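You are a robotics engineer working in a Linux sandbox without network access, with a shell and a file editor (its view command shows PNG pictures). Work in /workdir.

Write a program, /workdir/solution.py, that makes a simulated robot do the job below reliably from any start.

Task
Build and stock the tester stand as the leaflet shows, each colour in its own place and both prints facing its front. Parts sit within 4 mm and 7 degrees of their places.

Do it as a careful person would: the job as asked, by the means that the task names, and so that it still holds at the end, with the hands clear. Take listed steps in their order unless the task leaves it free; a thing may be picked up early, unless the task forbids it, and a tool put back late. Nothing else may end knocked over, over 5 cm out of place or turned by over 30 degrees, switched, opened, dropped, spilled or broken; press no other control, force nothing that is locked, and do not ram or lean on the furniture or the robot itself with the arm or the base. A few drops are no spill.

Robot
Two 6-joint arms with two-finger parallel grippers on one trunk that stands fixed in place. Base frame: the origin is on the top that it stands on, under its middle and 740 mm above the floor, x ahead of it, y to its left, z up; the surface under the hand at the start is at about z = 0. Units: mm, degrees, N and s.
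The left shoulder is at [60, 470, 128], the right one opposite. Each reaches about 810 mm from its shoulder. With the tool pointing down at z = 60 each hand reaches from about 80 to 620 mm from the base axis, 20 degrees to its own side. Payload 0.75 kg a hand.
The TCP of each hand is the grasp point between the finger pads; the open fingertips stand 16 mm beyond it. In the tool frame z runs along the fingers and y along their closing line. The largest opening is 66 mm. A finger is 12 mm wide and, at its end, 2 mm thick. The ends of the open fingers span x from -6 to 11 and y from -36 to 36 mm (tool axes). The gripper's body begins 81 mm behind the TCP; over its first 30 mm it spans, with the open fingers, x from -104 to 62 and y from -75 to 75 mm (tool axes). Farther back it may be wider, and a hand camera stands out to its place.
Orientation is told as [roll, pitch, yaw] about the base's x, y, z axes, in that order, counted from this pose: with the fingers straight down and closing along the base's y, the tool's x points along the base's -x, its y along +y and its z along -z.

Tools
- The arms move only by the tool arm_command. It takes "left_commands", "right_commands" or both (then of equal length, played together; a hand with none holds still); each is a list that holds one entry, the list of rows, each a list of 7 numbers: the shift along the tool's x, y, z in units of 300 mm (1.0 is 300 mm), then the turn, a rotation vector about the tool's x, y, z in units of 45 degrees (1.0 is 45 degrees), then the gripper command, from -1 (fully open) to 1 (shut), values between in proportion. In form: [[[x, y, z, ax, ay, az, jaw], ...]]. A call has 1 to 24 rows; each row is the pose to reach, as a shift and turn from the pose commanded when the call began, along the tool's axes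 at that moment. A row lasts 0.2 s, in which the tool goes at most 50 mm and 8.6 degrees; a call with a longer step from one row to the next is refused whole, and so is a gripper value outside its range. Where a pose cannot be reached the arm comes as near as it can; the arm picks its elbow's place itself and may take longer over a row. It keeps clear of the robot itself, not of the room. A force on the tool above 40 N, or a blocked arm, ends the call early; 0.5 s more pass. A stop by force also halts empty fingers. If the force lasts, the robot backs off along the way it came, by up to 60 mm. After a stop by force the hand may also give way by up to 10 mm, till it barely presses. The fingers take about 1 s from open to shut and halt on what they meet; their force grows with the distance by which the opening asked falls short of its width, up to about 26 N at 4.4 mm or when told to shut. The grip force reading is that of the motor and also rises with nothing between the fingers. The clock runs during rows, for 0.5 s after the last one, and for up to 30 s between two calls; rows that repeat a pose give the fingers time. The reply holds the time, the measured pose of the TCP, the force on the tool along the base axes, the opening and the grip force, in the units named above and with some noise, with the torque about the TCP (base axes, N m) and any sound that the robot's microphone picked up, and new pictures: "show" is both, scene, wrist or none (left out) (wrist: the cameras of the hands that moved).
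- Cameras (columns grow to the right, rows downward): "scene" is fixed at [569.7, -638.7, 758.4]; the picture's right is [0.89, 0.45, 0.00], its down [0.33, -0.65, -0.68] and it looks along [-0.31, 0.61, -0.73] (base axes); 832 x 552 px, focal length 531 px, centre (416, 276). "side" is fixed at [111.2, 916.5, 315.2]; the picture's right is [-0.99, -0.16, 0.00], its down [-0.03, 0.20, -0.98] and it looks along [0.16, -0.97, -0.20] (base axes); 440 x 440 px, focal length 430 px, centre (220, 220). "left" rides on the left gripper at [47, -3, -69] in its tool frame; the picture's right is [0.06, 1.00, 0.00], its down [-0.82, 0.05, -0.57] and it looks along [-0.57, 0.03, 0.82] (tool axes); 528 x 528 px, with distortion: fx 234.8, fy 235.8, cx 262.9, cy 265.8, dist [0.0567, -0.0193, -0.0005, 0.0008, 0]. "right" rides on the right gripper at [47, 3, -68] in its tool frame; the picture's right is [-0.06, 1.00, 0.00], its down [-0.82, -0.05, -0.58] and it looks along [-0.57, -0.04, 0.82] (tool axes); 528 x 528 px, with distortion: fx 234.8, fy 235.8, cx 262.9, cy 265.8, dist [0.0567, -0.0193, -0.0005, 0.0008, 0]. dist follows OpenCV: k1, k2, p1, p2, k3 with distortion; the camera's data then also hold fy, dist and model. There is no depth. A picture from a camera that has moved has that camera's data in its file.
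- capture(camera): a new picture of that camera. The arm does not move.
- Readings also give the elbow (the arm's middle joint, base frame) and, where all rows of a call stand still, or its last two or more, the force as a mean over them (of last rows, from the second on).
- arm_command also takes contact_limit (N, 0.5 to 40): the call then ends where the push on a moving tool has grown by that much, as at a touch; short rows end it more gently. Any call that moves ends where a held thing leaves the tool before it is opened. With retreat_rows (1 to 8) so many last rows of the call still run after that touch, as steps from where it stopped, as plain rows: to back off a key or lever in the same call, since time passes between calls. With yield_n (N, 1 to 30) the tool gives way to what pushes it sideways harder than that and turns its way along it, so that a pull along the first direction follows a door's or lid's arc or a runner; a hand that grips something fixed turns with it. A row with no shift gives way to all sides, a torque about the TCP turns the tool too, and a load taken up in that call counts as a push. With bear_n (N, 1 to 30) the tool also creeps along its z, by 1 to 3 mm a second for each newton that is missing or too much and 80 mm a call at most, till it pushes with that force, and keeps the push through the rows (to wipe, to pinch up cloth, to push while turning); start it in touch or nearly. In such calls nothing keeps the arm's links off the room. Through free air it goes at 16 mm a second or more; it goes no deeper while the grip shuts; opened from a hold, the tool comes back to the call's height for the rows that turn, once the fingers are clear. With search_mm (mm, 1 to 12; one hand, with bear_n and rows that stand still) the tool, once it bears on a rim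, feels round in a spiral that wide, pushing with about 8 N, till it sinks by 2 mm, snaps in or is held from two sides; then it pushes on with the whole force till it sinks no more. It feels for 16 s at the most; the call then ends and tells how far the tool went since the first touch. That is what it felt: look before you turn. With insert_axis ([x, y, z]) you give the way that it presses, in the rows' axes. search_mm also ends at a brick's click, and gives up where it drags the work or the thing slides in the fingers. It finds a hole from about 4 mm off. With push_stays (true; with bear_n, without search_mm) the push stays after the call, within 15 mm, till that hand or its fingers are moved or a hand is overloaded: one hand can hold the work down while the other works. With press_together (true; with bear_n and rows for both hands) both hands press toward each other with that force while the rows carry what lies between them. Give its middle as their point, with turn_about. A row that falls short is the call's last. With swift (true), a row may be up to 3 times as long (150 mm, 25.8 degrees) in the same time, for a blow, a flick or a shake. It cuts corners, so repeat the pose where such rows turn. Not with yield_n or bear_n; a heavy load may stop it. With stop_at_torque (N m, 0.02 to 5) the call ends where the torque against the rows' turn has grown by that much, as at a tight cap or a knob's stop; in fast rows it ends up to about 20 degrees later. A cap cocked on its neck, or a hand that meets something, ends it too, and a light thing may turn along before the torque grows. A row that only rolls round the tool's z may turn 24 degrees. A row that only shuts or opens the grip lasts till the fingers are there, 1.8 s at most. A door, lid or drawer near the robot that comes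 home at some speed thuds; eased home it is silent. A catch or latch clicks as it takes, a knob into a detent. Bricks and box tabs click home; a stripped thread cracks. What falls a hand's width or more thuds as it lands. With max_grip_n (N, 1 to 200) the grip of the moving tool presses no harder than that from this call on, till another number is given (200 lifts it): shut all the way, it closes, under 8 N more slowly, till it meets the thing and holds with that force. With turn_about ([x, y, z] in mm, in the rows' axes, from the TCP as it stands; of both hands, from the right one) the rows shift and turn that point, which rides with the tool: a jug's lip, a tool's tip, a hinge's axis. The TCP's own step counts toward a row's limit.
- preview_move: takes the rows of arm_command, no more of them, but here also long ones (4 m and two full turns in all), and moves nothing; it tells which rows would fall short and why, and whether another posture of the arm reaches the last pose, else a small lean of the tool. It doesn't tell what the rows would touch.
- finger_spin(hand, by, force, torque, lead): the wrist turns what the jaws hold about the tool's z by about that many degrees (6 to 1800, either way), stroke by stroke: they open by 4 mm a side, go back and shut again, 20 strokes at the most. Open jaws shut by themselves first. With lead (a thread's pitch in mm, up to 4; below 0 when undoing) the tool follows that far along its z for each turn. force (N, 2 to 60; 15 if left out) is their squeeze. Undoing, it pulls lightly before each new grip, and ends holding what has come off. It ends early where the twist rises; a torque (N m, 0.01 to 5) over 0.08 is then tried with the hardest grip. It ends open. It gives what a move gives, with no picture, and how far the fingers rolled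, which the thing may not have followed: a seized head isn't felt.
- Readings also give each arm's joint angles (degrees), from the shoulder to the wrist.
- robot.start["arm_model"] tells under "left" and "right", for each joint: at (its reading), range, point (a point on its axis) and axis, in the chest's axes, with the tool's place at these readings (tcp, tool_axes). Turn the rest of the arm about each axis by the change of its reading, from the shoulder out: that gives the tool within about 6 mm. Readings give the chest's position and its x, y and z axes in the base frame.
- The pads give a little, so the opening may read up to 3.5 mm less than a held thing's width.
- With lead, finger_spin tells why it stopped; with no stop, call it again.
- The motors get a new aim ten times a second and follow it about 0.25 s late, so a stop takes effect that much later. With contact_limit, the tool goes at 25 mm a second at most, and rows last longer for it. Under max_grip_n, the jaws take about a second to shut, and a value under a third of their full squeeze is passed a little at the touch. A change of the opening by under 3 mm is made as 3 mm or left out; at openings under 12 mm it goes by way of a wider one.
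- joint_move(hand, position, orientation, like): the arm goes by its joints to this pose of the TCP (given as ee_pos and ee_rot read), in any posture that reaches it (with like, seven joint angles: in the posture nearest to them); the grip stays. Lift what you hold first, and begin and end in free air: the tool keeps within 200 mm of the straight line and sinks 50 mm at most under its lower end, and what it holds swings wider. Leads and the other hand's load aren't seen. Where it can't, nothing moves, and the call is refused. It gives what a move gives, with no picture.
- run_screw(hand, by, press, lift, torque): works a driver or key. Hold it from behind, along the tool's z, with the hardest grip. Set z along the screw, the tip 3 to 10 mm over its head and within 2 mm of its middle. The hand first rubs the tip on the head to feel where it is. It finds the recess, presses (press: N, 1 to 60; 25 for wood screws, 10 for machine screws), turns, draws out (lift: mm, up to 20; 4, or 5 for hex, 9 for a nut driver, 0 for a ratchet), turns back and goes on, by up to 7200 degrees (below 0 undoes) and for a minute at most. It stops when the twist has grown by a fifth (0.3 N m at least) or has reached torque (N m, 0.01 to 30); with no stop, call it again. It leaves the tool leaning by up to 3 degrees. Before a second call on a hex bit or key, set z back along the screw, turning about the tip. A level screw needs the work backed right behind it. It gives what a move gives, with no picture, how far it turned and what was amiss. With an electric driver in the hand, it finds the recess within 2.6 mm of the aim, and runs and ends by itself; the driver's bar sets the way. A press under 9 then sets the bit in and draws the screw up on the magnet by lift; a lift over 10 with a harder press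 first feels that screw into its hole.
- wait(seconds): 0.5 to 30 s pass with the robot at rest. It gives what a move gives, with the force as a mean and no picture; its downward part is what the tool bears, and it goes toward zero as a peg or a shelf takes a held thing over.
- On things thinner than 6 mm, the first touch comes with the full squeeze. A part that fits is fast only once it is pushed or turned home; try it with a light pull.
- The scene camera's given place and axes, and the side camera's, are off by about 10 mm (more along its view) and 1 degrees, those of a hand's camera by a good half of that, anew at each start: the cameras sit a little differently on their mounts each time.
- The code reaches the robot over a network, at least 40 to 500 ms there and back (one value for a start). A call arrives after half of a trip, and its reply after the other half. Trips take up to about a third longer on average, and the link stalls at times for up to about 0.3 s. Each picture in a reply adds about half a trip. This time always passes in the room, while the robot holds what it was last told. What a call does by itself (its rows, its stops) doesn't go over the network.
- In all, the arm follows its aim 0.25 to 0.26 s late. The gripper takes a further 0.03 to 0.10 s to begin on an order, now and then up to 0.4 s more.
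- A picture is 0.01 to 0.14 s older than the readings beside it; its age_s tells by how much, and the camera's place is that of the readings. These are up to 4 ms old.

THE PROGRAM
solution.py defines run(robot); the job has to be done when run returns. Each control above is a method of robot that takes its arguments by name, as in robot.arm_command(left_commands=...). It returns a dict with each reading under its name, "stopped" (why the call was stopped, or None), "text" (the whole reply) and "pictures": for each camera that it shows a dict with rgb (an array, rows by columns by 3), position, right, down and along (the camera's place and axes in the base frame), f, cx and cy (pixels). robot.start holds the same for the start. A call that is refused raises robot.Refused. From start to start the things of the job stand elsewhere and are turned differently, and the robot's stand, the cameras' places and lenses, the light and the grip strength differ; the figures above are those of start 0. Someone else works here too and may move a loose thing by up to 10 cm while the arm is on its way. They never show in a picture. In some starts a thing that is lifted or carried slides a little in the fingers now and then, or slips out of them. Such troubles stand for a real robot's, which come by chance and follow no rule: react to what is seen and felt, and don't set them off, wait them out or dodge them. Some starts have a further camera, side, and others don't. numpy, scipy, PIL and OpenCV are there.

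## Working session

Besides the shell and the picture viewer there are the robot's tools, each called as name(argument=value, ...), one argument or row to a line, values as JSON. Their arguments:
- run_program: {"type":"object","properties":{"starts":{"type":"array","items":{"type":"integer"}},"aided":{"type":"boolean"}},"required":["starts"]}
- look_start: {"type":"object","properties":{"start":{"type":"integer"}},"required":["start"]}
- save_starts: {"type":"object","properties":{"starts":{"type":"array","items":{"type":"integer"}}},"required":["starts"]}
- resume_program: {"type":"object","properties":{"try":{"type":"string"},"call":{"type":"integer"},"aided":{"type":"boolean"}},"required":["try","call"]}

Start 0 reads:
t: 0.0
left_ee_pos: [330.7, 121.0, 216.2]
left_ee_rot: [0.6, 0.6, -0.4]
left_contact_force: [0.1, -1.3, 0.4]
left_ft_torque: [0.02, 0.0, 0.0]
left_finger_gap: 65.9
left_finger_force: 0.0
left_joint angles: [52.1, 17.0, 0.0, 69.4, 0.2, 94.4, 51.7]
left_elbow: [149.0, 356.0, 397.0]
right_ee_pos: [302.6, -181.7, 256.4]
right_ee_rot: [-0.7, 0.5, 0.2]
right_contact_force: [-0.6, 0.7, 0.8]
right_ft_torque: [-0.03, 0.01, 0.03]
right_finger_gap: 65.9
right_finger_force: 0.0
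right_joint angles: [50.0, 4.3, 0.0, 79.3, -0.1, 97.3, 49.7]
right_elbow: [112.0, -407.0, 423.0]
chest position: [0.0, -0.0, 127.8]
chest axes: [[1.0, -0.0002, 0.0], [0.0002, 1.0, 0.0], [0.0, 0.0, 1.0]]
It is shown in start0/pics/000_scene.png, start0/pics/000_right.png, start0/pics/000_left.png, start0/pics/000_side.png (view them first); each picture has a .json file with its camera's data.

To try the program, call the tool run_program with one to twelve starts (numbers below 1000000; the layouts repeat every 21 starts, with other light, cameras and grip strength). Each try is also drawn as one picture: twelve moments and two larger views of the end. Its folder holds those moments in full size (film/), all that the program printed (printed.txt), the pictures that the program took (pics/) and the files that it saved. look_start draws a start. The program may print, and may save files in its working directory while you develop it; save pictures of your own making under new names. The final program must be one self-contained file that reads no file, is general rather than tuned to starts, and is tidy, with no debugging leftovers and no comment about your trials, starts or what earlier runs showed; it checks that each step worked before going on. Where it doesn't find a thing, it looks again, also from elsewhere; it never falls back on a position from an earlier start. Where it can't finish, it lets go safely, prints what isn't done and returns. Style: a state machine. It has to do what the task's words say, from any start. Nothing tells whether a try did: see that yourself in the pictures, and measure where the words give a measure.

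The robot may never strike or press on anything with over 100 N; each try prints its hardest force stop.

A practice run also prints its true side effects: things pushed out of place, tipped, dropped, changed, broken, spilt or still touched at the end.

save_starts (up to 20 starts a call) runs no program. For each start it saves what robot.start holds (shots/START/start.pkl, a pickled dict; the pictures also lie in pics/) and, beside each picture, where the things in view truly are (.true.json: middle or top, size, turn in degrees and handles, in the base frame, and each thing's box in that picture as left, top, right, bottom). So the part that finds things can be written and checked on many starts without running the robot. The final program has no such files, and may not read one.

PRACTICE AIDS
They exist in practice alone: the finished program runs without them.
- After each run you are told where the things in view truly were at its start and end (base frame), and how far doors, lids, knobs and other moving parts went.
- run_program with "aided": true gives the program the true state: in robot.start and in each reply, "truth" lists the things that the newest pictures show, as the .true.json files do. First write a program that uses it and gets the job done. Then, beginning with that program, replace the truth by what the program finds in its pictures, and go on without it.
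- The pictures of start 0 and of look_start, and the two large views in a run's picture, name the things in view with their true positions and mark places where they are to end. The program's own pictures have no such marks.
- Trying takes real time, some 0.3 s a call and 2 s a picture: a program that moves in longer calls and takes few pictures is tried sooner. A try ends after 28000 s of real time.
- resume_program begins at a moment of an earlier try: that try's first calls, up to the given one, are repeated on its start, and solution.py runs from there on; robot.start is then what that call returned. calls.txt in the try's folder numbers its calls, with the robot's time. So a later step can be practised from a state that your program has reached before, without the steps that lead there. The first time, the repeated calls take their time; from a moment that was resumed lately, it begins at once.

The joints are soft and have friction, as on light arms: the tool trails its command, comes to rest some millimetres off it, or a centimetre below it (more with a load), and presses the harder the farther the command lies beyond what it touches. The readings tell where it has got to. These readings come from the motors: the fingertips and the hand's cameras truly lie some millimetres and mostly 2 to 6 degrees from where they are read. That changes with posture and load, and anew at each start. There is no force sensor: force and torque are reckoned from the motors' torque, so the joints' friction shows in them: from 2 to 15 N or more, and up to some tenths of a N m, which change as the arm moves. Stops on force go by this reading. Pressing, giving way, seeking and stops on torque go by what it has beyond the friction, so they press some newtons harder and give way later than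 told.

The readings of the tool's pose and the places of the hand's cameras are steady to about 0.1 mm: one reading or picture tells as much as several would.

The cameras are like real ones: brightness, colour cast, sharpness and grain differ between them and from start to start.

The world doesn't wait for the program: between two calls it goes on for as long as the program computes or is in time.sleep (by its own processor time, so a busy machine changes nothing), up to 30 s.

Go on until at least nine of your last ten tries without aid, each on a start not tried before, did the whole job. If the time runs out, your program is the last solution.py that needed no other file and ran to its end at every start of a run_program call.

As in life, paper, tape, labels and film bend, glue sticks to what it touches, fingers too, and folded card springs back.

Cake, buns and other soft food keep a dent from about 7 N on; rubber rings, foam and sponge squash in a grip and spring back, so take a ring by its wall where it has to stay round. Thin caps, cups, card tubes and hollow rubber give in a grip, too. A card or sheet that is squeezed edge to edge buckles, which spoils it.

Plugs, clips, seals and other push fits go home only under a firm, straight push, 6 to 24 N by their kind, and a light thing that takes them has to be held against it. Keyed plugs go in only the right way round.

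```bash
cd /workdir; ls -laR . | head -50; cat start0/pics/*.json; nproc; free -g; python3 --version
```

```text
.:
total 16
drwxr-xr-x  4 agent agent 4096 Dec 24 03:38 .
drwxr-xr-x 22 root  root  4096 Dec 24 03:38 ..
drwxr-xr-x  2 agent agent 4096 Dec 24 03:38 pics
drwxr-xr-x  3 agent agent 4096 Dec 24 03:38 start0

./pics:
total 8
drwxr-xr-x 2 agent agent 4096 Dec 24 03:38 .
drwxr-xr-x 4 agent agent 4096 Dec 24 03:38 ..

./start0:
total 12
drwxr-xr-x 3 agent agent 4096 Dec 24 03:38 .
drwxr-xr-x 4 agent agent 4096 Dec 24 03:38 ..
drwxr-xr-x 2 agent agent 4096 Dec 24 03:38 pics

./start0/pics:
total 1728
drwxr-xr-x 2 agent agent   4096 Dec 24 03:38 .
drwxr-xr-x 3 agent agent   4096 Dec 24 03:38 ..
-rw-r--r-- 1 agent agent    272 Jan  1  1970 000_left.json
-rw-r--r-- 1 agent agent 408474 Jan  1  1970 000_left.png
-rw-r--r-- 1 agent agent    277 Jan  1  1970 000_right.json
-rw-r--r-- 1 agent agent 317056 Jan  1  1970 000_right.png
-rw-r--r-- 1 agent agent    194 Jan  1  1970 000_scene.json
-rw-r--r-- 1 agent agent 710856 Jan  1  1970 000_scene.png
-rw-r--r-- 1 agent agent    195 Jan  1  1970 000_side.json
-rw-r--r-- 1 agent agent 300491 Jan  1  1970 000_side.png
{"position": [284.4, 118.6, 284.5], "right": [-0.052, 0.9985, 0.011], "down": [0.8233, 0.0367, 0.5663], "along": [0.5652, 0.0385, -0.8241], "f": 234.8, "cx": 262.9, "cy": 265.8, "fy": 235.8, "dist": [0.0567, -0.0193, -0.0005, 0.0008, 0], "model": "radial", "age_s": 0.027}{"position": [257.2, -178.9, 326.0], "right": [0.0577, 0.9982, -0.0129], "down": [0.8219, -0.0402, 0.5683], "along": [0.5668, -0.0434, -0.8227], "f": 234.8, "cx": 262.9, "cy": 265.8, "fy": 235.8, "dist": [0.0567, -0.0193, -0.0005, 0.0008, 0], "model": "radial", "age_s": 0.035}{"position": [569.7, -638.7, 758.4], "right": [0.8919, 0.4522, 0.0], "down":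 [0.3303, -0.6515, -0.683], "along": [-0.3089, 0.6091, -0.7304], "f": 530.8, "cx": 416.0, "cy": 276.0, "age_s": 0.057}{"position": [111.2, 916.5, 315.2], "right": [-0.9869, -0.1611, 0.0], "down": [-0.0318, 0.195, -0.9803], "along": [0.1579, -0.9675, -0.1976], "f": 430.0, "cx": 220.0, "cy": 220.0, "age_s": 0.085}2
               total        used        free      shared  buff/cache   available
Mem:               3           0           3           0           0           3
Swap:              0           0           0
Python 3.13.15
```

View /workdir/start0/pics/000_scene.png

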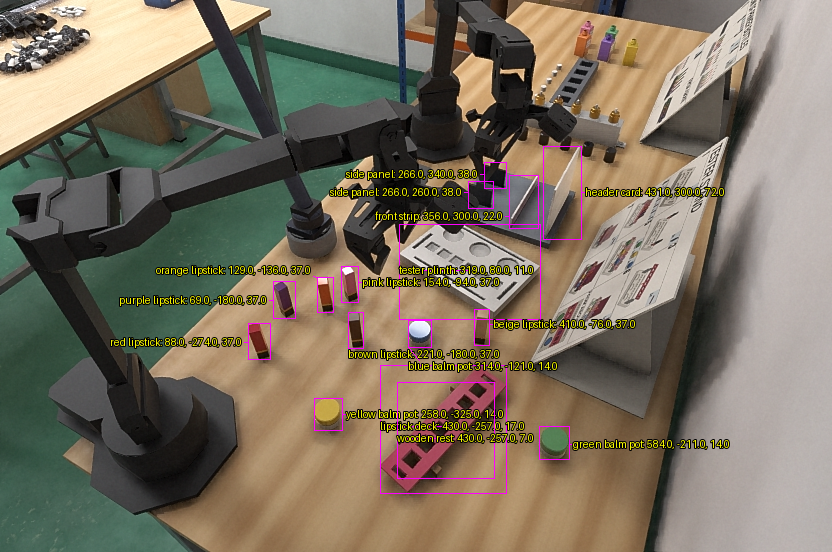

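View /workdir/start0/pics/000_right.png

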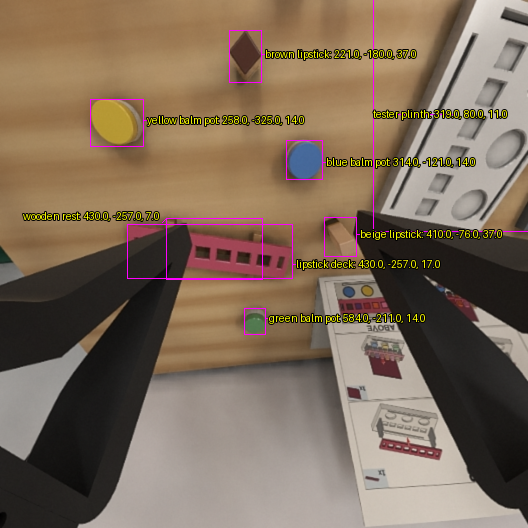

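View /workdir/start0/pics/000_left.png

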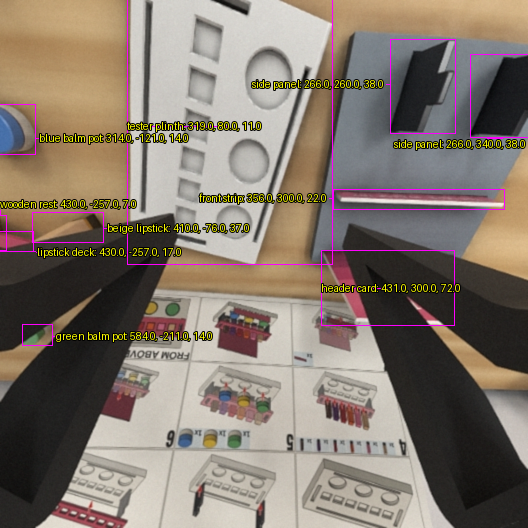

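View /workdir/start0/pics/000_side.png

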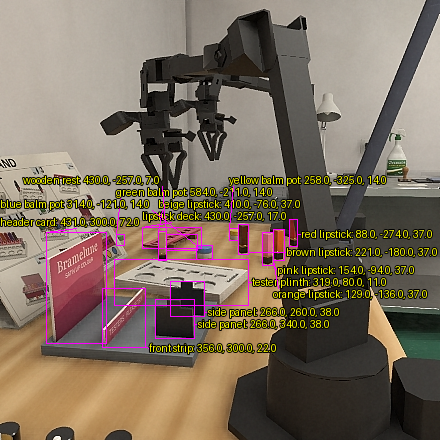

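save_starts(
  starts=[0,1,2,3,4,5,6,7,8,9,10,11,12,13,14,15,16,17,18,19],
)

```text
shots/0: start.pkl, pics/000_scene.true.json, pics/000_right.true.json, pics/000_left.true.json, pics/000_side.true.json
shots/1: start.pkl, pics/000_scene.true.json, pics/000_right.true.json, pics/000_left.true.json, pics/000_side.true.json
shots/2: start.pkl, pics/000_scene.true.json, pics/000_right.true.json, pics/000_left.true.json, pics/000_side.true.json
shots/3: start.pkl, pics/000_scene.true.json, pics/000_right.true.json, pics/000_left.true.json, pics/000_side.true.json
shots/4: start.pkl, pics/000_scene.true.json, pics/000_right.true.json, pics/000_left.true.json, pics/000_side.true.json
shots/5: start.pkl, pics/000_scene.true.json, pics/000_right.true.json, pics/000_left.true.json, pics/000_side.true.json
shots/6: start.pkl, pics/000_scene.true.json, pics/000_right.true.json, pics/000_left.true.json, pics/000_side.true.json
shots/7: start.pkl, pics/000_scene.true.json, pics/000_right.true.json, pics/000_left.true.json, pics/000_side.true.json
shots/8: start.pkl, pics/000_scene.true.json, pics/000_right.true.json, pics/000_left.true.json, pics/000_side.true.json
shots/9: start.pkl, pics/000_scene.true.json, pics/000_right.true.json, pics/000_left.true.json, pics/000_side.true.json
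shots/10: start.pkl, pics/000_scene.true.json, pics/000_right.true.json, pics/000_left.true.json, pics/000_side.true.json
shots/11: start.pkl, pics/000_scene.true.json, pics/000_right.true.json, pics/000_left.true.json, pics/000_side.true.json
shots/12: start.pkl, pics/000_scene.true.json, pics/000_right.true.json, pics/000_left.true.json, pics/000_side.true.json
shots/13: start.pkl, pics/000_scene.true.json, pics/000_right.true.json, pics/000_left.true.json, pics/000_side.true.json
shots/14: start.pkl, pics/000_scene.true.json, pics/000_right.true.json, pics/000_left.true.json, pics/000_side.true.json
shots/15: start.pkl, pics/000_scene.true.json, pics/000_right.true.json, pics/000_left.true.json, pics/000_side.true.json
shots/16: start.pkl, pics/000_scene.true.json, pics/000_right.true.json, pics/000_left.true.json, pics/000_side.true.json
shots/17: start.pkl, pics/000_scene.true.json, pics/000_right.true.json, pics/000_left.true.json, pics/000_side.true.json
shots/18: start.pkl, pics/000_scene.true.json, pics/000_right.true.json, pics/000_left.true.json, pics/000_side.true.json
shots/19: start.pkl, pics/000_scene.true.json, pics/000_right.true.json, pics/000_left.true.json, pics/000_side.true.json
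```

```bash
cd /workdir; ls -R shots | head -40; cat shots/0/pics/*scene*.true.json; python3 -c "
import cv2, scipy, numpy, PIL; print(cv2.__version__, scipy.__version__, numpy.__version__, PIL.__version__)"; pip list 2>/dev/null; which gcc g++ cc
```

```text
shots:
0
1
10
11
12
13
14
15
16
17
18
19
2
3
4
5
6
7
8
9

shots/0:
pics
start.pkl

shots/0/pics:
000_left.json
000_left.png
000_left.true.json
000_right.json
000_right.png
000_right.true.json
000_scene.json
000_scene.png
000_scene.true.json
000_side.json
000_side.png
000_side.true.json

{"time_s": 0.0, "things": [{"name": "tester plinth", "centre": [319.0, 80.0, 11.0], "size": [232.0, 154.0, 22.0], "yaw": 166.0, "tilt": 0, "foot_top_z": [0.0, 22.0], "box": [399, 224, 540, 319]}, {"name": "side panel", "centre": [266.0, 340.0, 38.0], "size": [6.0, 56.0, 68.0], "yaw": -90.0, "tilt": 0, "foot_top_z": [4.0, 72.0], "box": [484, 162, 506, 188]}, {"name": "side panel", "centre": [266.0, 260.0, 38.0], "size": [6.0, 56.0, 68.0], "yaw": -90.0, "tilt": 0, "foot_top_z": [4.0, 72.0], "box": [468, 181, 493, 208]}, {"name": "header card", "centre": [431.0, 300.0, 72.0], "size": [170.0, 4.0, 135.0], "yaw": -90.0, "tilt": 0, "foot_top_z": [4.0, 139.0], "box": [543, 146, 581, 239]}, {"name": "front strip", "centre": [356.0, 300.0, 22.0], "size": [170.0, 4.0, 36.0], "yaw": -90.0, "tilt": 0, "foot_top_z": [4.0, 40.0], "box": [509, 175, 538, 228]}, {"name": "lipstick deck", "centre": [430.0, -257.0, 17.0], "size": [232.0, 56.0, 6.0], "yaw": -105.0, "tilt": 0, "foot_top_z": [14.0, 20.0], "box": [380, 365, 506, 493]}, {"name": "beige lipstick", "centre": [410.0, -76.0, 37.0], "size": [19.0, 19.0, 74.0], "yaw": 106.0, "tilt": 0, "foot_top_z": [0.0, 74.0], "box": [474, 309, 489, 345]}, {"name": "pink lipstick", "centre": [154.0, -94.0, 37.0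], "size": [19.0, 19.0, 74.0], "yaw": -122.0, "tilt": 0, "foot_top_z": [0.0, 74.0], "box": [341, 266, 358, 302]}, {"name": "orange lipstick", "centre": [129.0, -136.0, 37.0], "size": [19.0, 19.0, 74.0], "yaw": -53.0, "tilt": 0, "foot_top_z": [0.0, 74.0], "box": [317, 277, 333, 312]}, {"name": "red lipstick", "centre": [88.0, -274.0, 37.0], "size": [19.0, 19.0, 74.0], "yaw": -135.0, "tilt": 0, "foot_top_z": [0.0, 74.0], "box": [248, 323, 270, 359]}, {"name": "purple lipstick", "centre": [69.0, -180.0, 37.0], "size": [19.0, 19.0, 74.0], "yaw": -110.0, "tilt": 0, "foot_top_z": [0.0, 74.0], "box": [273, 281, 295, 318]}, {"name": "brown lipstick", "centre": [221.0, -180.0, 37.0], "size": [19.0, 19.0, 74.0], "yaw": 126.0, "tilt": 0, "foot_top_z": [0.0, 74.0], "box": [348, 312, 363, 348]}, {"name": "green balm pot", "centre": [584.0, -211.0, 14.0], "size": [40.0, 40.0, 28.0], "yaw": -85.0, "tilt": 0, "foot_top_z": [0.0, 28.0], "box": [539, 426, 569, 459]}, {"name": "yellow balm pot", "centre": [258.0, -325.0, 14.0], "size": [40.0, 40.0, 28.0], "yaw": 178.0, "tilt": 0, "foot_top_z": [0.0, 28.0], "box": [314, 398, 342, 430]}, {"name": "blue balm pot", "centre": [314.0, -121.0, 14.0], "size": [40.0, 40.0, 28.0], "yaw": -85.0, "tilt": 0, "foot_top_z": [0.0, 28.0], "box": [408, 320, 431, 347]}, {"name": "wooden rest", "centre": [430.0, -257.0, 7.0], "size": [136.0, 80.0, 14.0], "yaw": -105.0, "tilt": 0, "foot_top_z": [0.0, 14.0], "box": [397, 382, 494, 478]}]}4.12.0 1.16.1 2.3.5 12.3.0which: no gcc in (/usr/local/sbin:/usr/local/bin:/usr/sbin:/usr/bin:/sbin:/bin)
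which: no g++ in (/usr/local/sbin:/usr/local/bin:/usr/sbin:/usr/bin:/sbin:/bin)
which: no cc in (/usr/local/sbin:/usr/local/bin:/usr/sbin:/usr/bin:/sbin:/bin)
```

```bash
cd /workdir; mkdir -p v; cat > /tmp/a.py <<'E'
import pickle, json, numpy as np, cv2
s=pickle.load(open('shots/0/start.pkl','rb'))
for k,v in s.items():
    if k=='pictures':
        for c,p in v.items(): print(c,{a:(b if a!='rgb' else b.shape) for a,b in p.items()})
    else: print(k,repr(v))
for i in range(20):
    t=json.load(open(f'shots/{i}/pics/000_scene.true.json'))
    print(i)
    for th in t['things']: print('   ',th['name'],th['centre'],th['size'],th['yaw'],[k for k in th if k not in('name','centre','size','yaw','tilt','foot_top_z','box')])
E
python3 /tmp/a.py | head -150
python3 - <<'E'
import cv2,numpy as np
for j in range(5):
    ims=[cv2.imread(f'/workdir/shots/{i}/pics/000_scene.png') for i in range(4*j,4*j+4)]
    cv2.imwrite(f'/workdir/v/sc{j}.png',np.vstack([np.hstack(ims[:2]),np.hstack(ims[2:])]))
E
```

```text
stopped None
text 't: 0.0\nleft_ee_pos: [330.7, 121.0, 216.2]\nleft_ee_rot: [0.6, 0.6, -0.4]\nleft_contact_force: [0.1, -1.3, 0.4]\nleft_ft_torque: [0.02, 0.0, 0.0]\nleft_finger_gap: 65.9\nleft_finger_force: 0.0\nleft_joint angles: [52.1, 17.0, 0.0, 69.4, 0.2, 94.4, 51.7]\nleft_elbow: [149.0, 356.0, 397.0]\nright_ee_pos: [302.6, -181.7, 256.4]\nright_ee_rot: [-0.7, 0.5, 0.2]\nright_contact_force: [-0.6, 0.7, 0.8]\nright_ft_torque: [-0.03, 0.01, 0.03]\nright_finger_gap: 65.9\nright_finger_force: 0.0\nright_joint angles: [50.0, 4.3, 0.0, 79.3, -0.1, 97.3, 49.7]\nright_elbow: [112.0, -407.0, 423.0]\nchest position: [0.0, -0.0, 127.8]\nchest axes: [[1.0, -0.0002, 0.0], [0.0002, 1.0, 0.0], [0.0, 0.0, 1.0]]'
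t 0.0
left_ee_pos [330.7, 121.0, 216.2]
left_ee_rot [0.6, 0.6, -0.4]
left_contact_force [0.1, -1.3, 0.4]
left_ft_torque [0.02, 0.0, 0.0]
left_finger_gap 65.9
left_finger_force 0.0
left_joint angles [52.1, 17.0, 0.0, 69.4, 0.2, 94.4, 51.7]
left_elbow [149.0, 356.0, 397.0]
right_ee_pos [302.6, -181.7, 256.4]
right_ee_rot [-0.7, 0.5, 0.2]
right_contact_force [-0.6, 0.7, 0.8]
right_ft_torque [-0.03, 0.01, 0.03]
right_finger_gap 65.9
right_finger_force 0.0
right_joint angles [50.0, 4.3, 0.0, 79.3, -0.1, 97.3, 49.7]
right_elbow [112.0, -407.0, 423.0]
chest position [0.0, -0.0, 127.8]
chest axes [[1.0, -0.0002, 0.0], [0.0002, 1.0, 0.0], [0.0, 0.0, 1.0]]
scene {'position': array([ 569.7, -638.7,  758.4]), 'right': array([0.8919, 0.4522, 0.    ]), 'down': array([ 0.3303, -0.6515, -0.683 ]), 'along': array([-0.3089,  0.6091, -0.7304]), 'f': 530.8, 'cx': 416.0, 'cy': 276.0, 'age_s': 0.057, 'rgb': (552, 832, 3)}
right {'position': array([ 257.2, -178.9,  326. ]), 'right': array([ 0.0577,  0.9982, -0.0129]), 'down': array([ 0.8219, -0.0402,  0.5683]), 'along': array([ 0.5668, -0.0434, -0.8227]), 'f': 234.8, 'cx': 262.9, 'cy': 265.8, 'fy': 235.8, 'dist': array([ 0.0567, -0.0193, -0.0005,  0.0008,  0.    ]), 'model': 'radial', 'age_s': 0.035, 'rgb': (528, 528, 3)}
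left {'position': array([284.4, 118.6, 284.5]), 'right': array([-0.052 ,  0.9985,  0.011 ]), 'down': array([0.8233, 0.0367, 0.5663]), 'along': array([ 0.5652,  0.0385, -0.8241]), 'f': 234.8, 'cx': 262.9, 'cy': 265.8, 'fy': 235.8, 'dist': array([ 0.0567, -0.0193, -0.0005,  0.0008,  0.    ]), 'model': 'radial', 'age_s': 0.027, 'rgb': (528, 528, 3)}
side {'position': array([111.2, 916.5, 315.2]), 'right': array([-0.9869, -0.1611,  0.    ]), 'down': array([-0.0318,  0.195 , -0.9803]), 'along': array([ 0.1579, -0.9675, -0.1976]), 'f': 430.0, 'cx': 220.0, 'cy': 220.0, 'age_s': 0.085, 'rgb': (440, 440, 3)}
arm_model {'left': {'at': [52.14, 17.04, 0.0, 69.41, 0.17, 94.39, 51.73], 'range': [[-175.0, 175.0], [-104.0, 70.0], [0.0, 0.0], [2.0, 178.0], [-175.0, 175.0], [-105.0, 126.0], [-175.0, 175.0]], 'point': [[60.0, 470.0, -48.0], [60.0, 470.0, 0.0], [60.0, 470.0, 0.0], [148.9, 355.6, 269.4], [271.4, 198.0, 281.8], [332.7, 119.2, 288.0], [331.5, 120.3, 183.2]], 'axis': [[0.0, 0.0, -1.0], [0.7895, 0.6138, 0.0], [0.0, 0.0, 0.0], [0.7895, 0.6138, 0.0], [-0.6126, 0.788, -0.0618], [0.7896, 0.6136, -0.003], [0.0115, -0.0098, 0.9999]], 'slides': [False, False, False, False, False, False, False], 'tcp': [330.5, 121.2, 88.2], 'tool_axes': [[-0.9999, 0.0065, 0.0108], [0.0066, 0.9999, 0.0098], [-0.0107, 0.0098, -0.9999]]}, 'right': {'at': [49.96, 4.26, 0.0, 79.35, -0.08, 97.28, 49.73], 'range': [[-175.0, 175.0], [-104.0, 70.0], [0.0, 0.0], [2.0, 178.0], [-175.0, 175.0], [-105.0, 126.0], [-175.0, 175.0]], 'point': [[60.0, -470.0, -48.0], [60.0, -470.0, 0.0], [60.0, -470.0, 0.0], [112.5, -407.5, 294.8], [240.4, -255.3, 317.0], [304.3, -179.2, 328.2], [303.4, -180.5, 223.5]], 'axis': [[0.0, 0.0, 1.0], [-0.7656, 0.6433, 0.0], [0.0, 0.0, 0.0], [-0.7656, 0.6433, 0.0], [0.6393, 0.7609, 0.1113], [-0.7655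, 0.6434, -0.0013], [-0.0089, -0.0127, -0.9999]], 'slides': [False, False, False, False, False, False, False], 'tcp': [302.6, -181.7, 128.5], 'tool_axes': [[-1.0, -0.0031, 0.0082], [-0.0032, 0.9999, -0.0127], [-0.0081, -0.0127, -0.9999]]}}
0
    tester plinth [319.0, 80.0, 11.0] [232.0, 154.0, 22.0] 166.0 []
    side panel [266.0, 340.0, 38.0] [6.0, 56.0, 68.0] -90.0 []
    side panel [266.0, 260.0, 38.0] [6.0, 56.0, 68.0] -90.0 []
    header card [431.0, 300.0, 72.0] [170.0, 4.0, 135.0] -90.0 []
    front strip [356.0, 300.0, 22.0] [170.0, 4.0, 36.0] -90.0 []
    lipstick deck [430.0, -257.0, 17.0] [232.0, 56.0, 6.0] -105.0 []
    beige lipstick [410.0, -76.0, 37.0] [19.0, 19.0, 74.0] 106.0 []
    pink lipstick [154.0, -94.0, 37.0] [19.0, 19.0, 74.0] -122.0 []
    orange lipstick [129.0, -136.0, 37.0] [19.0, 19.0, 74.0] -53.0 []
    red lipstick [88.0, -274.0, 37.0] [19.0, 19.0, 74.0] -135.0 []
    purple lipstick [69.0, -180.0, 37.0] [19.0, 19.0, 74.0] -110.0 []
    brown lipstick [221.0, -180.0, 37.0] [19.0, 19.0, 74.0] 126.0 []
    green balm pot [584.0, -211.0, 14.0] [40.0, 40.0, 28.0] -85.0 []
    yellow balm pot [258.0, -325.0, 14.0] [40.0, 40.0, 28.0] 178.0 []
    blue balm pot [314.0, -121.0, 14.0] [40.0, 40.0, 28.0] -85.0 []
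    wooden rest [430.0, -257.0, 7.0] [136.0, 80.0, 14.0] -105.0 []
1
    tester plinth [275.0, 40.0, 11.0] [232.0, 154.0, 22.0] -13.0 []
    side panel [166.0, 340.0, 38.0] [6.0, 56.0, 68.0] -90.0 []
    side panel [166.0, 260.0, 38.0] [6.0, 56.0, 68.0] -90.0 []
    header card [331.0, 300.0, 72.0] [170.0, 4.0, 135.0] -90.0 []
    front strip [256.0, 300.0, 22.0] [170.0, 4.0, 36.0] -90.0 []
    lipstick deck [361.0, -197.0, 17.0] [232.0, 56.0, 6.0] -89.0 []
    beige lipstick [188.0, -279.0, 37.0] [19.0, 19.0, 74.0] 98.0 []
    pink lipstick [278.0, -224.0, 37.0] [19.0, 19.0, 74.0] -51.0 []
    orange lipstick [227.0, -307.0, 37.0] [19.0, 19.0, 74.0] 58.0 []
    red lipstick [103.0, 58.0, 37.0] [19.0, 19.0, 74.0] 70.0 []
    purple lipstick [71.0, -131.0, 37.0] [19.0, 19.0, 74.0] -102.0 []
    brown lipstick [162.0, -88.0, 37.0] [19.0, 19.0, 74.0] 88.0 []
    green balm pot [454.0, -348.0, 14.0] [40.0, 40.0, 28.0] 123.0 []
    yellow balm pot [141.0, -186.0, 14.0] [40.0, 40.0, 28.0] -1.0 []
    blue balm pot [309.0, -386.0, 14.0] [40.0, 40.0, 28.0] -37.0 []
    leaflet [538.0, -24.0, 133.0] [420.0, 193.0, 265.0] -89.0 []
2
    tester plinth [329.0, 58.0, 11.0] [232.0, 154.0, 22.0] -94.0 []
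    side panel [266.0, 340.0, 38.0] [6.0, 56.0, 68.0] -90.0 []
    side panel [266.0, 260.0, 38.0] [6.0, 56.0, 68.0] -90.0 []
    header card [431.0, 300.0, 72.0] [170.0, 4.0, 135.0] -90.0 []
    front strip [356.0, 300.0, 22.0] [170.0, 4.0, 36.0] -90.0 []
    lipstick deck [438.0, -210.0, 17.0] [232.0, 56.0, 6.0] -91.0 []
    beige lipstick [442.0, 26.0, 37.0] [19.0, 19.0, 74.0] -160.0 []
    pink lipstick [143.0, 142.0, 37.0] [19.0, 19.0, 74.0] 25.0 []
    orange lipstick [215.0, 165.0, 37.0] [19.0, 19.0, 74.0] 22.0 []
    red lipstick [477.0, 148.0, 37.0] [19.0, 19.0, 74.0] 103.0 []
    purple lipstick [286.0, -135.0, 37.0] [19.0, 19.0, 74.0] 88.0 []
    brown lipstick [159.0, 40.0, 37.0] [19.0, 19.0, 74.0] -118.0 []
    green balm pot [304.0, -327.0, 14.0] [40.0, 40.0, 28.0] -167.0 []
    yellow balm pot [515.0, -366.0, 14.0] [40.0, 40.0, 28.0] 15.0 []
    blue balm pot [292.0, -396.0, 14.0] [40.0, 40.0, 28.0] -65.0 []
    wooden rest [438.0, -210.0, 7.0] [136.0, 80.0, 14.0] -91.0 []
3
    tester plinth [360.0, -1.0, 11.0] [232.0, 154.0, 22.0] -19.0 []
    side panel [266.0, 290.0, 38.0] [6.0, 56.0, 68.0] -90.0 []
    side panel [266.0, 210.0, 38.0] [6.0, 56.0, 68.0] -90.0 []
    header card [431.0, 250.0, 72.0] [170.0, 4.0, 135.0] -90.0 []
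    front strip [356.0, 250.0, 22.0] [170.0, 4.0, 36.0] -90.0 []
    lipstick deck [454.0, -267.0, 17.0] [232.0, 56.0, 6.0] -85.0 []
    beige lipstick [345.0, -189.0, 37.0] [19.0, 19.0, 74.0] -158.0 []
    pink lipstick [298.0, -274.0, 37.0] [19.0, 19.0, 74.0] -11.0 []
    orange lipstick [238.0, -468.0, 37.0] [19.0, 19.0, 74.0] -129.0 []
    red lipstick [174.0, 37.0, 37.0] [19.0, 19.0, 74.0] -169.0 []
    purple lipstick [294.0, -156.0, 37.0] [19.0, 19.0, 74.0] 98.0 []
    brown lipstick [119.0, -155.0, 37.0] [19.0, 19.0, 74.0] -173.0 []
    green balm pot [550.0, -425.0, 14.0] [40.0, 40.0, 28.0] -110.0 []
    yellow balm pot [288.0, -220.0, 14.0] [40.0, 40.0, 28.0] 116.0 []
    blue balm pot [241.0, -317.0, 14.0] [40.0, 40.0, 28.0] -65.0 []
    wooden rest [454.0, -267.0, 7.0] [136.0, 80.0, 14.0] -85.0 []
4
    tester plinth [161.0, 20.0, 11.0] [232.0, 154.0, 22.0] 82.0 []
    side panel [216.0, 340.0, 38.0] [6.0, 56.0, 68.0] -90.0 []
    side panel [216.0, 260.0, 38.0] [6.0, 56.0, 68.0] -90.0 []
    header card [381.0, 300.0, 72.0] [170.0, 4.0, 135.0] -90.0 []
    front strip [306.0, 300.0, 22.0] [170.0, 4.0, 36.0] -90.0 []
    lipstick deck [375.0, -210.0, 17.0] [232.0, 56.0, 6.0] -88.0 []
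    beige lipstick [488.0, -399.0, 37.0] [19.0, 19.0, 74.0] 58.0 []
    pink lipstick [160.0, -195.0, 37.0] [19.0, 19.0, 74.0] -90.0 []
    orange lipstick [299.0, 32.0, 37.0] [19.0, 19.0, 74.0] 29.0 []
    red lipstick [178.0, -241.0, 37.0] [19.0, 19.0, 74.0] -101.0 []
    purple lipstick [159.0, -337.0, 37.0] [19.0, 19.0, 74.0] 145.0 []
    brown lipstick [300.0, -149.0, 37.0] [19.0, 19.0, 74.0] 28.0 []
    green balm pot [58.0, -190.0, 14.0] [40.0, 40.0, 28.0] 25.0 []
    yellow balm pot [317.0, -405.0, 14.0] [40.0, 40.0, 28.0] -136.0 []
    blue balm pot [280.0, -258.0, 14.0] [40.0, 40.0, 28.0] 106.0 []
    leaflet [574.0, 24.0, 133.0] [420.0, 193.0, 265.0] -87.0 []
5
    tester plinth [311.0, -60.0, 11.0] [232.0, 154.0, 22.0] -90.0 []
    side panel [266.0, 240.0, 38.0] [6.0, 56.0, 68.0] -90.0 []
    side panel [266.0, 160.0, 38.0] [6.0, 56.0, 68.0] -90.0 []
    header card [431.0, 200.0, 72.0] [170.0, 4.0, 135.0] -90.0 []
    front strip [356.0, 200.0, 22.0] [170.0, 4.0, 36.0] -90.0 []
    lipstick deck [375.0, -333.0, 17.0] [232.0, 56.0, 6.0] -95.0 []
    beige lipstick [214.0, -206.0, 37.0] [19.0, 19.0, 74.0] -44.0 []
    pink lipstick [114.0, -194.0, 37.0] [19.0, 19.0, 74.0] -171.0 []
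    orange lipstick [443.0, -135.0, 37.0] [19.0, 19.0, 74.0] 106.0 []
    red lipstick [262.0, -207.0, 37.0] [19.0, 19.0, 74.0] -162.0 []
    purple lipstick [430.0, -88.0, 37.0] [19.0, 19.0, 74.0] 154.0 []
    brown lipstick [533.0, -419.0, 37.0] [19.0, 19.0, 74.0] -178.0 []
    green balm pot [364.0, -526.0, 14.0] [40.0, 40.0, 28.0] 20.0 []
    yellow balm pot [214.0, -411.0, 14.0] [40.0, 40.0, 28.0] -77.0 []
    blue balm pot [283.0, -280.0, 14.0] [40.0, 40.0, 28.0] -173.0 []
    gold pump [409.0, 560.0, 51.0] [25.0, 25.0, 86.0] -90.0 []
6
    tester plinth [308.0, -66.0, 11.0] [232.0, 154.0, 22.0] -86.0 []
    side panel [266.0, 240.0, 38.0] [6.0, 56.0, 68.0] -90.0 []
    side panel [266.0, 160.0, 38.0] [6.0, 56.0, 68.0] -90.0 []
    header card [431.0, 200.0, 72.0] [170.0, 4.0, 135.0] -90.0 []
    front strip [356.0, 200.0, 22.0] [170.0, 4.0, 36.0] -90.0 []
    lipstick deck [450.0, -330.0, 17.0] [232.0, 56.0, 6.0] -86.0 []
    beige lipstick [452.0, 7.0, 37.0] [19.0, 19.0, 74.0] 70.0 []
    pink lipstick [261.0, -401.0, 37.0] [19.0, 19.0, 74.0] -177.0 []
    orange lipstick [201.0, -409.0, 37.0] [19.0, 19.0, 74.0] -147.0 []
    red lipstick [373.0, -216.0, 37.0] [19.0, 19.0, 74.0] 22.0 []
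    purple lipstick [100.0, -216.0, 37.0] [19.0, 19.0, 74.0] -4.0 []
    brown lipstick [150.0, -21.0, 37.0] [19.0, 19.0, 74.0] 15.0 []
    green balm pot [470.0, -75.0, 14.0] [40.0, 40.0, 28.0] 171.0 []
    yellow balm pot [173.0, -181.0, 14.0] [40.0, 40.0, 28.0] 28.0 []
    blue balm pot [258.0, -260.0, 14.0] [40.0, 40.0, 28.0] 130.0 []
    wooden rest [450.0, -330.0, 7.0] [136.0, 80.0, 14.0] -86.0 []
7
    tester plinth [237.0, 27.0, 11.0] [232.0, 154.0, 22.0] 119.0 []
    side panel [266.0, 340.0, 38.0] [6.0, 56.0, 68.0] -90.0 []
    side panel [266.0, 260.0, 38.0] [6.0, 56.0, 68.0] -90.0 []
    header card [431.0, 300.0, 72.0] [170.0, 4.0, 135.0] -90.0 []Traceback (most recent call last):
  File "/tmp/a.py", line 10, in <module>
    for th in t['things']: print('   ',th['name'],th['centre'],th['size'],th['yaw'],[k for k in th if k not in('name','centre','size','yaw','tilt','foot_top_z','box')])
                           ~~~~~^^^^^^^^^^^^^^^^^^^^^^^^^^^^^^^^^^^^^^^^^^^^^^^^^^^^^^^^^^^^^^^^^^^^^^^^^^^^^^^^^^^^^^^^^^^^^^^^^^^^^^^^^^^^^^^^^^^^^^^^^^^^^^^^^^^^^^^^
BrokenPipeError: [Errno 32] Broken pipe
```

View /workdir/v/sc0.png

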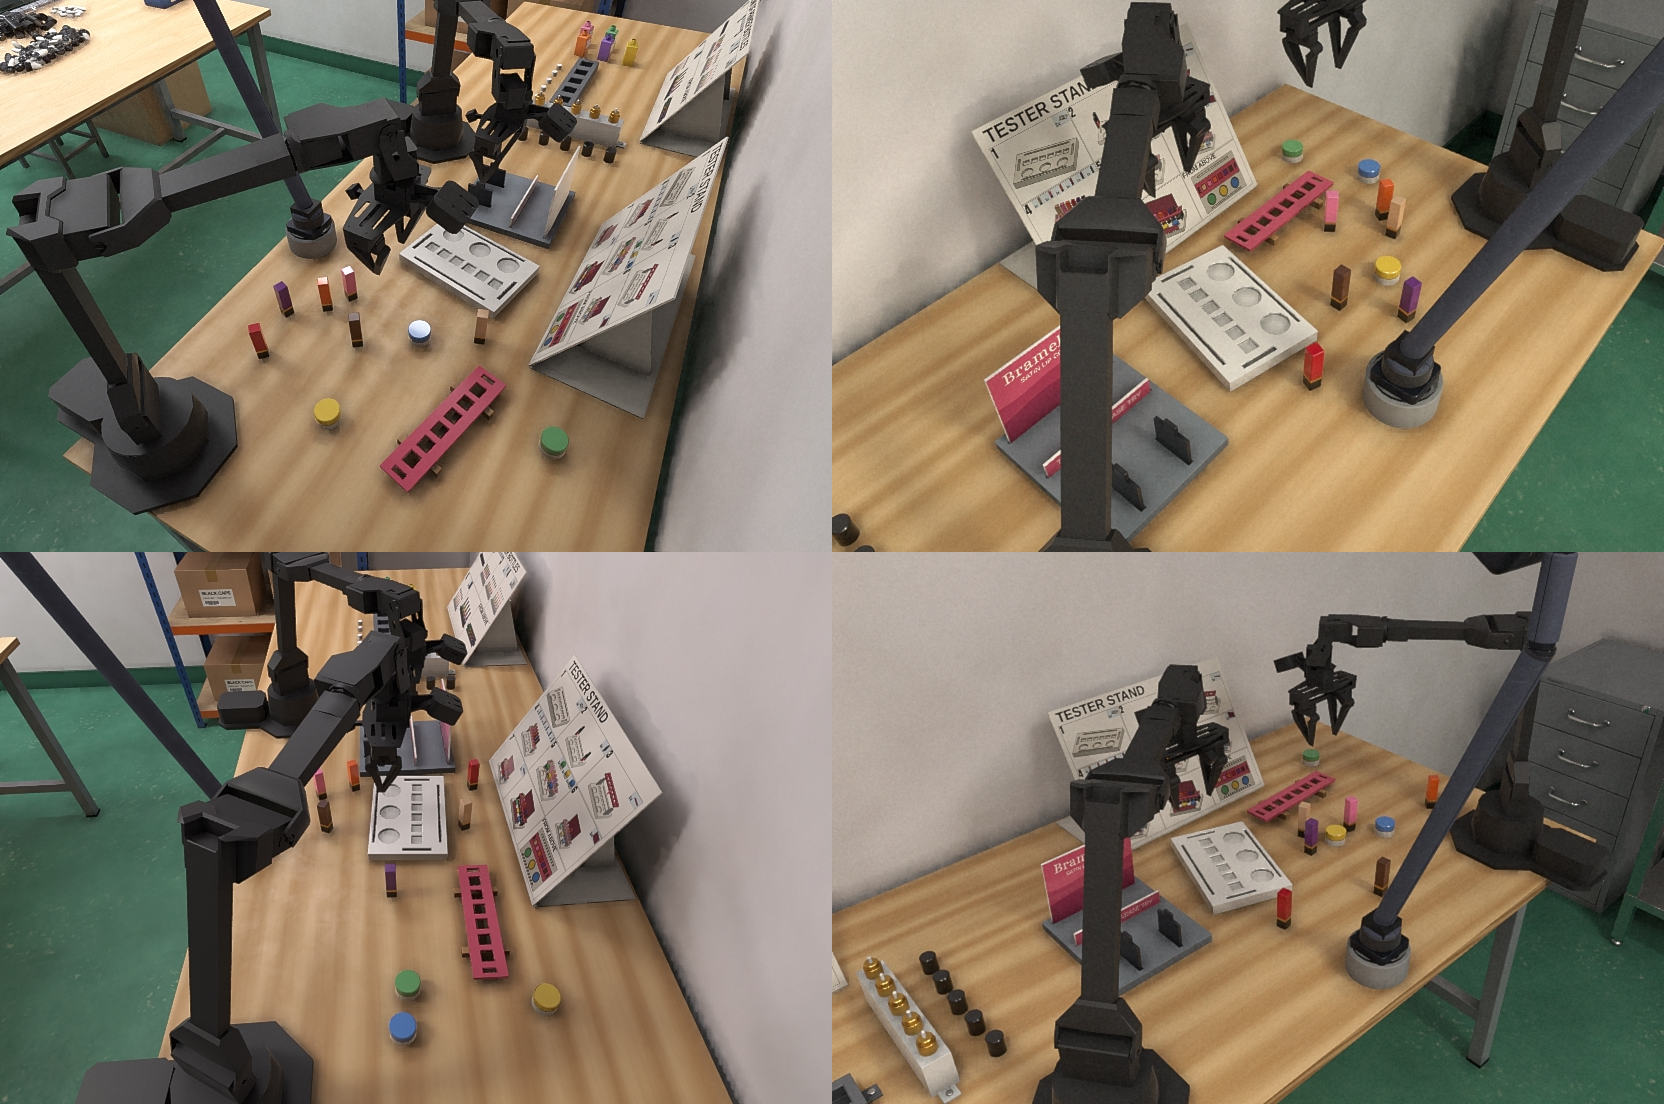

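save_starts(
  starts=[20,21,22,23,24,25],
)

```text
shots/20: start.pkl, pics/000_scene.true.json, pics/000_right.true.json, pics/000_left.true.json, pics/000_side.true.json
shots/21: start.pkl, pics/000_scene.true.json, pics/000_right.true.json, pics/000_left.true.json, pics/000_side.true.json
shots/22: start.pkl, pics/000_scene.true.json, pics/000_right.true.json, pics/000_left.true.json, pics/000_side.true.json
shots/23: start.pkl, pics/000_scene.true.json, pics/000_right.true.json, pics/000_left.true.json, pics/000_side.true.json
shots/24: start.pkl, pics/000_scene.true.json, pics/000_right.true.json, pics/000_left.true.json, pics/000_side.true.json
shots/25: start.pkl, pics/000_scene.true.json, pics/000_right.true.json, pics/000_left.true.json, pics/000_side.true.json
```

```bash
cd /workdir; cat > /tmp/a.py <<'E'
import pickle, json, numpy as np, cv2, glob
for i in range(26):
    d={}
    for f in glob.glob(f'shots/{i}/pics/*.true.json'):
        for th in json.load(open(f))['things']:
            d[(th['name'],tuple(th['centre']))]=th
    s=pickle.load(open(f'shots/{i}/start.pkl','rb'))
    def g(n): return [ (int(t['centre'][0]),int(t['centre'][1]),int(t['yaw'])) for (k,c),t in d.items() if k==n]
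    print(i,'pl',g('tester plinth'),'hd',g('header card'),'dk',g('lipstick deck'),'lf',g('leaflet'),'cam',s['pictures']['scene']['position'].round().astype(int).tolist(),len(s['pictures']))
    print('      L',[ (k.split()[0][:2],int(c[0]),int(c[1])) for (k,c) in d if k.endswith('lipstick') or k.endswith('pot')])
    if i in(0,5):print(set(k for k,c in d))
E
python3 /tmp/a.py
```

```text
0 pl [(319, 80, 166)] hd [(431, 300, -90)] dk [(430, -257, -105)] lf [] cam [570, -639, 758] 4
      L [('be', 410, -76), ('pi', 154, -94), ('or', 129, -136), ('re', 88, -274), ('pu', 69, -180), ('br', 221, -180), ('gr', 584, -211), ('ye', 258, -325), ('bl', 314, -121)]
{'brown lipstick', 'lipstick deck', 'yellow balm pot', 'front strip', 'blue balm pot', 'tester plinth', 'green balm pot', 'purple lipstick', 'wooden rest', 'pink lipstick', 'side panel', 'header card', 'orange lipstick', 'red lipstick', 'beige lipstick'}
1 pl [(275, 40, -13)] hd [(331, 300, -90)] dk [(361, -197, -89)] lf [(538, -24, -89)] cam [-240, 575, 793] 4
      L [('be', 188, -279), ('pi', 278, -224), ('or', 227, -307), ('re', 103, 58), ('pu', 71, -131), ('br', 162, -88), ('gr', 454, -348), ('ye', 141, -186), ('bl', 309, -386)]
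2 pl [(329, 58, -94)] hd [(431, 300, -90)] dk [(438, -210, -91)] lf [] cam [288, -704, 770] 4
      L [('be', 442, 26), ('pi', 143, 142), ('or', 215, 165), ('re', 477, 148), ('pu', 286, -135), ('br', 159, 40), ('gr', 304, -327), ('ye', 515, -366), ('bl', 292, -396)]
3 pl [(360, -1, -19)] hd [(431, 250, -90)] dk [(454, -267, -85)] lf [] cam [-515, 758, 846] 4
      L [('be', 345, -189), ('pi', 298, -274), ('or', 238, -468), ('re', 174, 37), ('pu', 294, -156), ('br', 119, -155), ('gr', 550, -425), ('ye', 288, -220), ('bl', 241, -317)]
4 pl [(161, 20, 82)] hd [(381, 300, -90)] dk [(375, -210, -88)] lf [(574, 24, -87)] cam [-84, 579, 841] 4
      L [('be', 488, -399), ('pi', 160, -195), ('or', 299, 32), ('re', 178, -241), ('pu', 159, -337), ('br', 300, -149), ('gr', 58, -190), ('ye', 317, -405), ('bl', 280, -258)]
5 pl [(311, -60, -90)] hd [(431, 200, -90)] dk [(375, -333, -95)] lf [] cam [-29, 531, 940] 4
      L [('be', 214, -206), ('pi', 114, -194), ('or', 443, -135), ('re', 262, -207), ('pu', 430, -88), ('br', 533, -419), ('gr', 364, -526), ('ye', 214, -411), ('bl', 283, -280)]
{'brown lipstick', 'lipstick deck', 'yellow balm pot', 'front strip', 'blue balm pot', 'tester plinth', 'green balm pot', 'gold pump', 'purple lipstick', 'pink lipstick', 'side panel', 'header card', 'orange lipstick', 'red lipstick', 'beige lipstick'}
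6 pl [(308, -66, -86)] hd [(431, 200, -90)] dk [(450, -330, -86)] lf [] cam [417, -1062, 920] 4
      L [('be', 452, 7), ('pi', 261, -401), ('or', 201, -409), ('re', 373, -216), ('pu', 100, -216), ('br', 150, -21), ('gr', 470, -75), ('ye', 173, -181), ('bl', 258, -260)]
7 pl [(237, 27, 119)] hd [(431, 300, -90)] dk [(451, -195, -90)] lf [(606, -37, -91)] cam [-73, 695, 1146] 4
      L [('be', 317, -391), ('pi', 198, -280), ('or', 222, -170), ('re', 395, -78), ('pu', 194, -228), ('br', 281, -282), ('gr', 295, -225), ('ye', 109, -246), ('bl', 524, -304)]
8 pl [(360, -19, -13)] hd [(431, 200, -90)] dk [(451, -295, -90)] lf [] cam [-65, 638, 1193] 4
      L [('be', 288, -309), ('pi', 154, -132), ('or', 533, -313), ('re', 141, -259), ('pu', 329, -379), ('br', 283, -150), ('gr', 459, -485), ('ye', 180, -360), ('bl', 344, -218)]
9 pl [(221, 67, 16)] hd [(331, 300, -90)] dk [(365, -192, -85)] lf [(527, 40, -90)] cam [-422, 661, 998] 4
      L [('be', 205, -274), ('pi', 0, -270), ('or', 384, -344), ('re', 394, 49), ('pu', 263, -298), ('br', 64, -101), ('gr', 202, -412), ('ye', 132, -163), ('bl', 36, -196)]
10 pl [(320, 59, -91)] hd [(431, 300, -90)] dk [(451, -193, -80)] lf [] cam [-114, 900, 1007] 4
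      L [('be', 319, -158), ('pi', 149, -163), ('or', 439, -34), ('re', 230, -158), ('pu', 156, -218), ('br', 314, -100), ('gr', 350, -235), ('ye', 269, -297), ('bl', 486, -375)]
11 pl [(271, 98, -4)] hd [(331, 300, -90)] dk [(357, -201, -88)] lf [] cam [-300, -469, 803] 4
      L [('be', 63, -103), ('pi', 201, -348), ('or', 309, -42), ('re', 224, -15), ('pu', 251, -344), ('br', 163, -236), ('gr', 176, -182), ('ye', -21, -240), ('bl', 148, -301)]
12 pl [(257, 34, 14)] hd [(431, 300, -90)] dk [(466, -207, -90)] lf [] cam [-300, 534, 619] 4
      L [('be', 510, -375), ('pi', 366, -156), ('or', 249, -198), ('re', 336, 190), ('pu', 293, -231), ('br', 139, -116), ('gr', 473, 15), ('ye', 108, -240), ('bl', 308, -378)]
13 pl [(313, 9, -90)] hd [(431, 300, -90)] dk [(468, -201, -90)] lf [(631, 52, -91)] cam [-168, 891, 1455] 4
      L [('be', 391, -243), ('pi', 450, -39), ('or', 169, -207), ('re', 291, -309), ('pu', 94, 30), ('br', 165, -2), ('gr', 404, -369), ('ye', 141, -315), ('bl', 325, -412)]
14 pl [(213, 106, 179)] hd [(331, 300, -90)] dk [(339, -198, -85)] lf [] cam [-310, -517, 757] 4
      L [('be', 237, -258), ('pi', 230, -23), ('or', 189, -75), ('re', 114, -70), ('pu', 320, -8), ('br', 438, -204), ('gr', 390, 60), ('ye', 303, -383), ('bl', 198, -314)]
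15 pl [(182, -24, -70)] hd [(381, 250, -90)] dk [(382, -248, -85)] lf [] cam [-235, -589, 774] 4
      L [('be', 97, -238), ('pi', 524, -338), ('or', 403, -74), ('re', 388, 39), ('pu', 244, -228), ('br', 311, -235), ('gr', 343, -55), ('ye', 312, -413), ('bl', 162, -238)]
16 pl [(288, 5, -87)] hd [(431, 250, -90)] dk [(428, -225, -94)] lf [] cam [165, -834, 627] 4
      L [('be', 195, -323), ('pi', 267, -282), ('or', 299, -339), ('re', 443, -74), ('pu', 229, -220), ('br', 583, -262), ('gr', 243, -162), ('ye', 460, -410), ('bl', 304, -201)]
17 pl [(292, 41, -92)] hd [(431, 300, -90)] dk [(460, -141, -95)] lf [(621, 41, -91)] cam [-336, 833, 1405] 4
      L [('be', 388, -257), ('pi', 434, -316), ('or', 277, -285), ('re', 362, -192), ('pu', 108, -96), ('br', 106, -52), ('gr', 120, -288), ('ye', 291, -166), ('bl', 260, -349)]
18 pl [(311, 40, -90)] hd [(431, 300, -90)] dk [(443, -190, -94)] lf [] cam [600, -683, 632] 4
      L [('be', 202, -73), ('pi', 244, -309), ('or', 199, 16), ('re', 404, -369), ('pu', 467, -13), ('br', 465, 146), ('gr', 537, -259), ('ye', 183, -302), ('bl', 141, -103)]
19 pl [(258, 54, 93)] hd [(381, 300, -90)] dk [(409, -214, -78)] lf [] cam [-146, 372, 868] 4
      L [('be', 324, -120), ('pi', 410, 71), ('or', 116, 43), ('re', 437, 11), ('pu', 378, -31), ('br', 306, -261), ('gr', 117, -23), ('ye', 105, -308), ('bl', 257, -345)]
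20 pl [(363, 11, -86)] hd [(381, 250, -90)] dk [(401, -245, -90)] lf [] cam [-231, 588, 897] 4
      L [('be', 286, -282), ('pi', 202, -17), ('or', 250, 22), ('re', 7, -235), ('pu', 240, -127), ('br', 193, -303), ('gr', 232, -379), ('ye', 195, -180), ('bl', 326, -360)]
21 pl [(319, 80, 166)] hd [(431, 300, -90)] dk [(430, -257, -105)] lf [] cam [-257, -627, 669] 4
      L [('be', 410, -76), ('pi', 154, -94), ('or', 129, -136), ('re', 88, -274), ('pu', 69, -180), ('br', 221, -180), ('gr', 584, -211), ('ye', 258, -325), ('bl', 314, -121)]
22 pl [(275, 40, -13)] hd [(331, 300, -90)] dk [(361, -197, -89)] lf [] cam [-563, -779, 924] 4
      L [('be', 188, -279), ('pi', 278, -224), ('or', 227, -307), ('re', 103, 58), ('pu', 71, -131), ('br', 162, -88), ('gr', 454, -348), ('ye', 141, -186), ('bl', 309, -386)]
23 pl [(329, 58, -94)] hd [(431, 300, -90)] dk [(438, -210, -91)] lf [] cam [-142, -589, 1203] 4
      L [('be', 442, 26), ('pi', 143, 142), ('or', 215, 165), ('re', 477, 148), ('pu', 286, -135), ('br', 159, 40), ('gr', 304, -327), ('ye', 515, -366), ('bl', 292, -396)]
24 pl [(360, -1, -19)] hd [(431, 250, -90)] dk [(454, -267, -85)] lf [] cam [-350, 1119, 1253] 4
      L [('be', 345, -189), ('pi', 298, -274), ('or', 238, -468), ('re', 174, 37), ('pu', 294, -156), ('br', 119, -155), ('gr', 550, -425), ('ye', 288, -220), ('bl', 241, -317)]
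25 pl [(161, 20, 82)] hd [(381, 300, -90)] dk [(375, -210, -88)] lf [(574, 24, -87)] cam [-218, 527, 812] 4
      L [('be', 488, -399), ('pi', 160, -195), ('or', 299, 32), ('re', 178, -241), ('pu', 159, -337), ('br', 300, -149), ('gr', 58, -190), ('ye', 317, -405), ('bl', 280, -258)]
```

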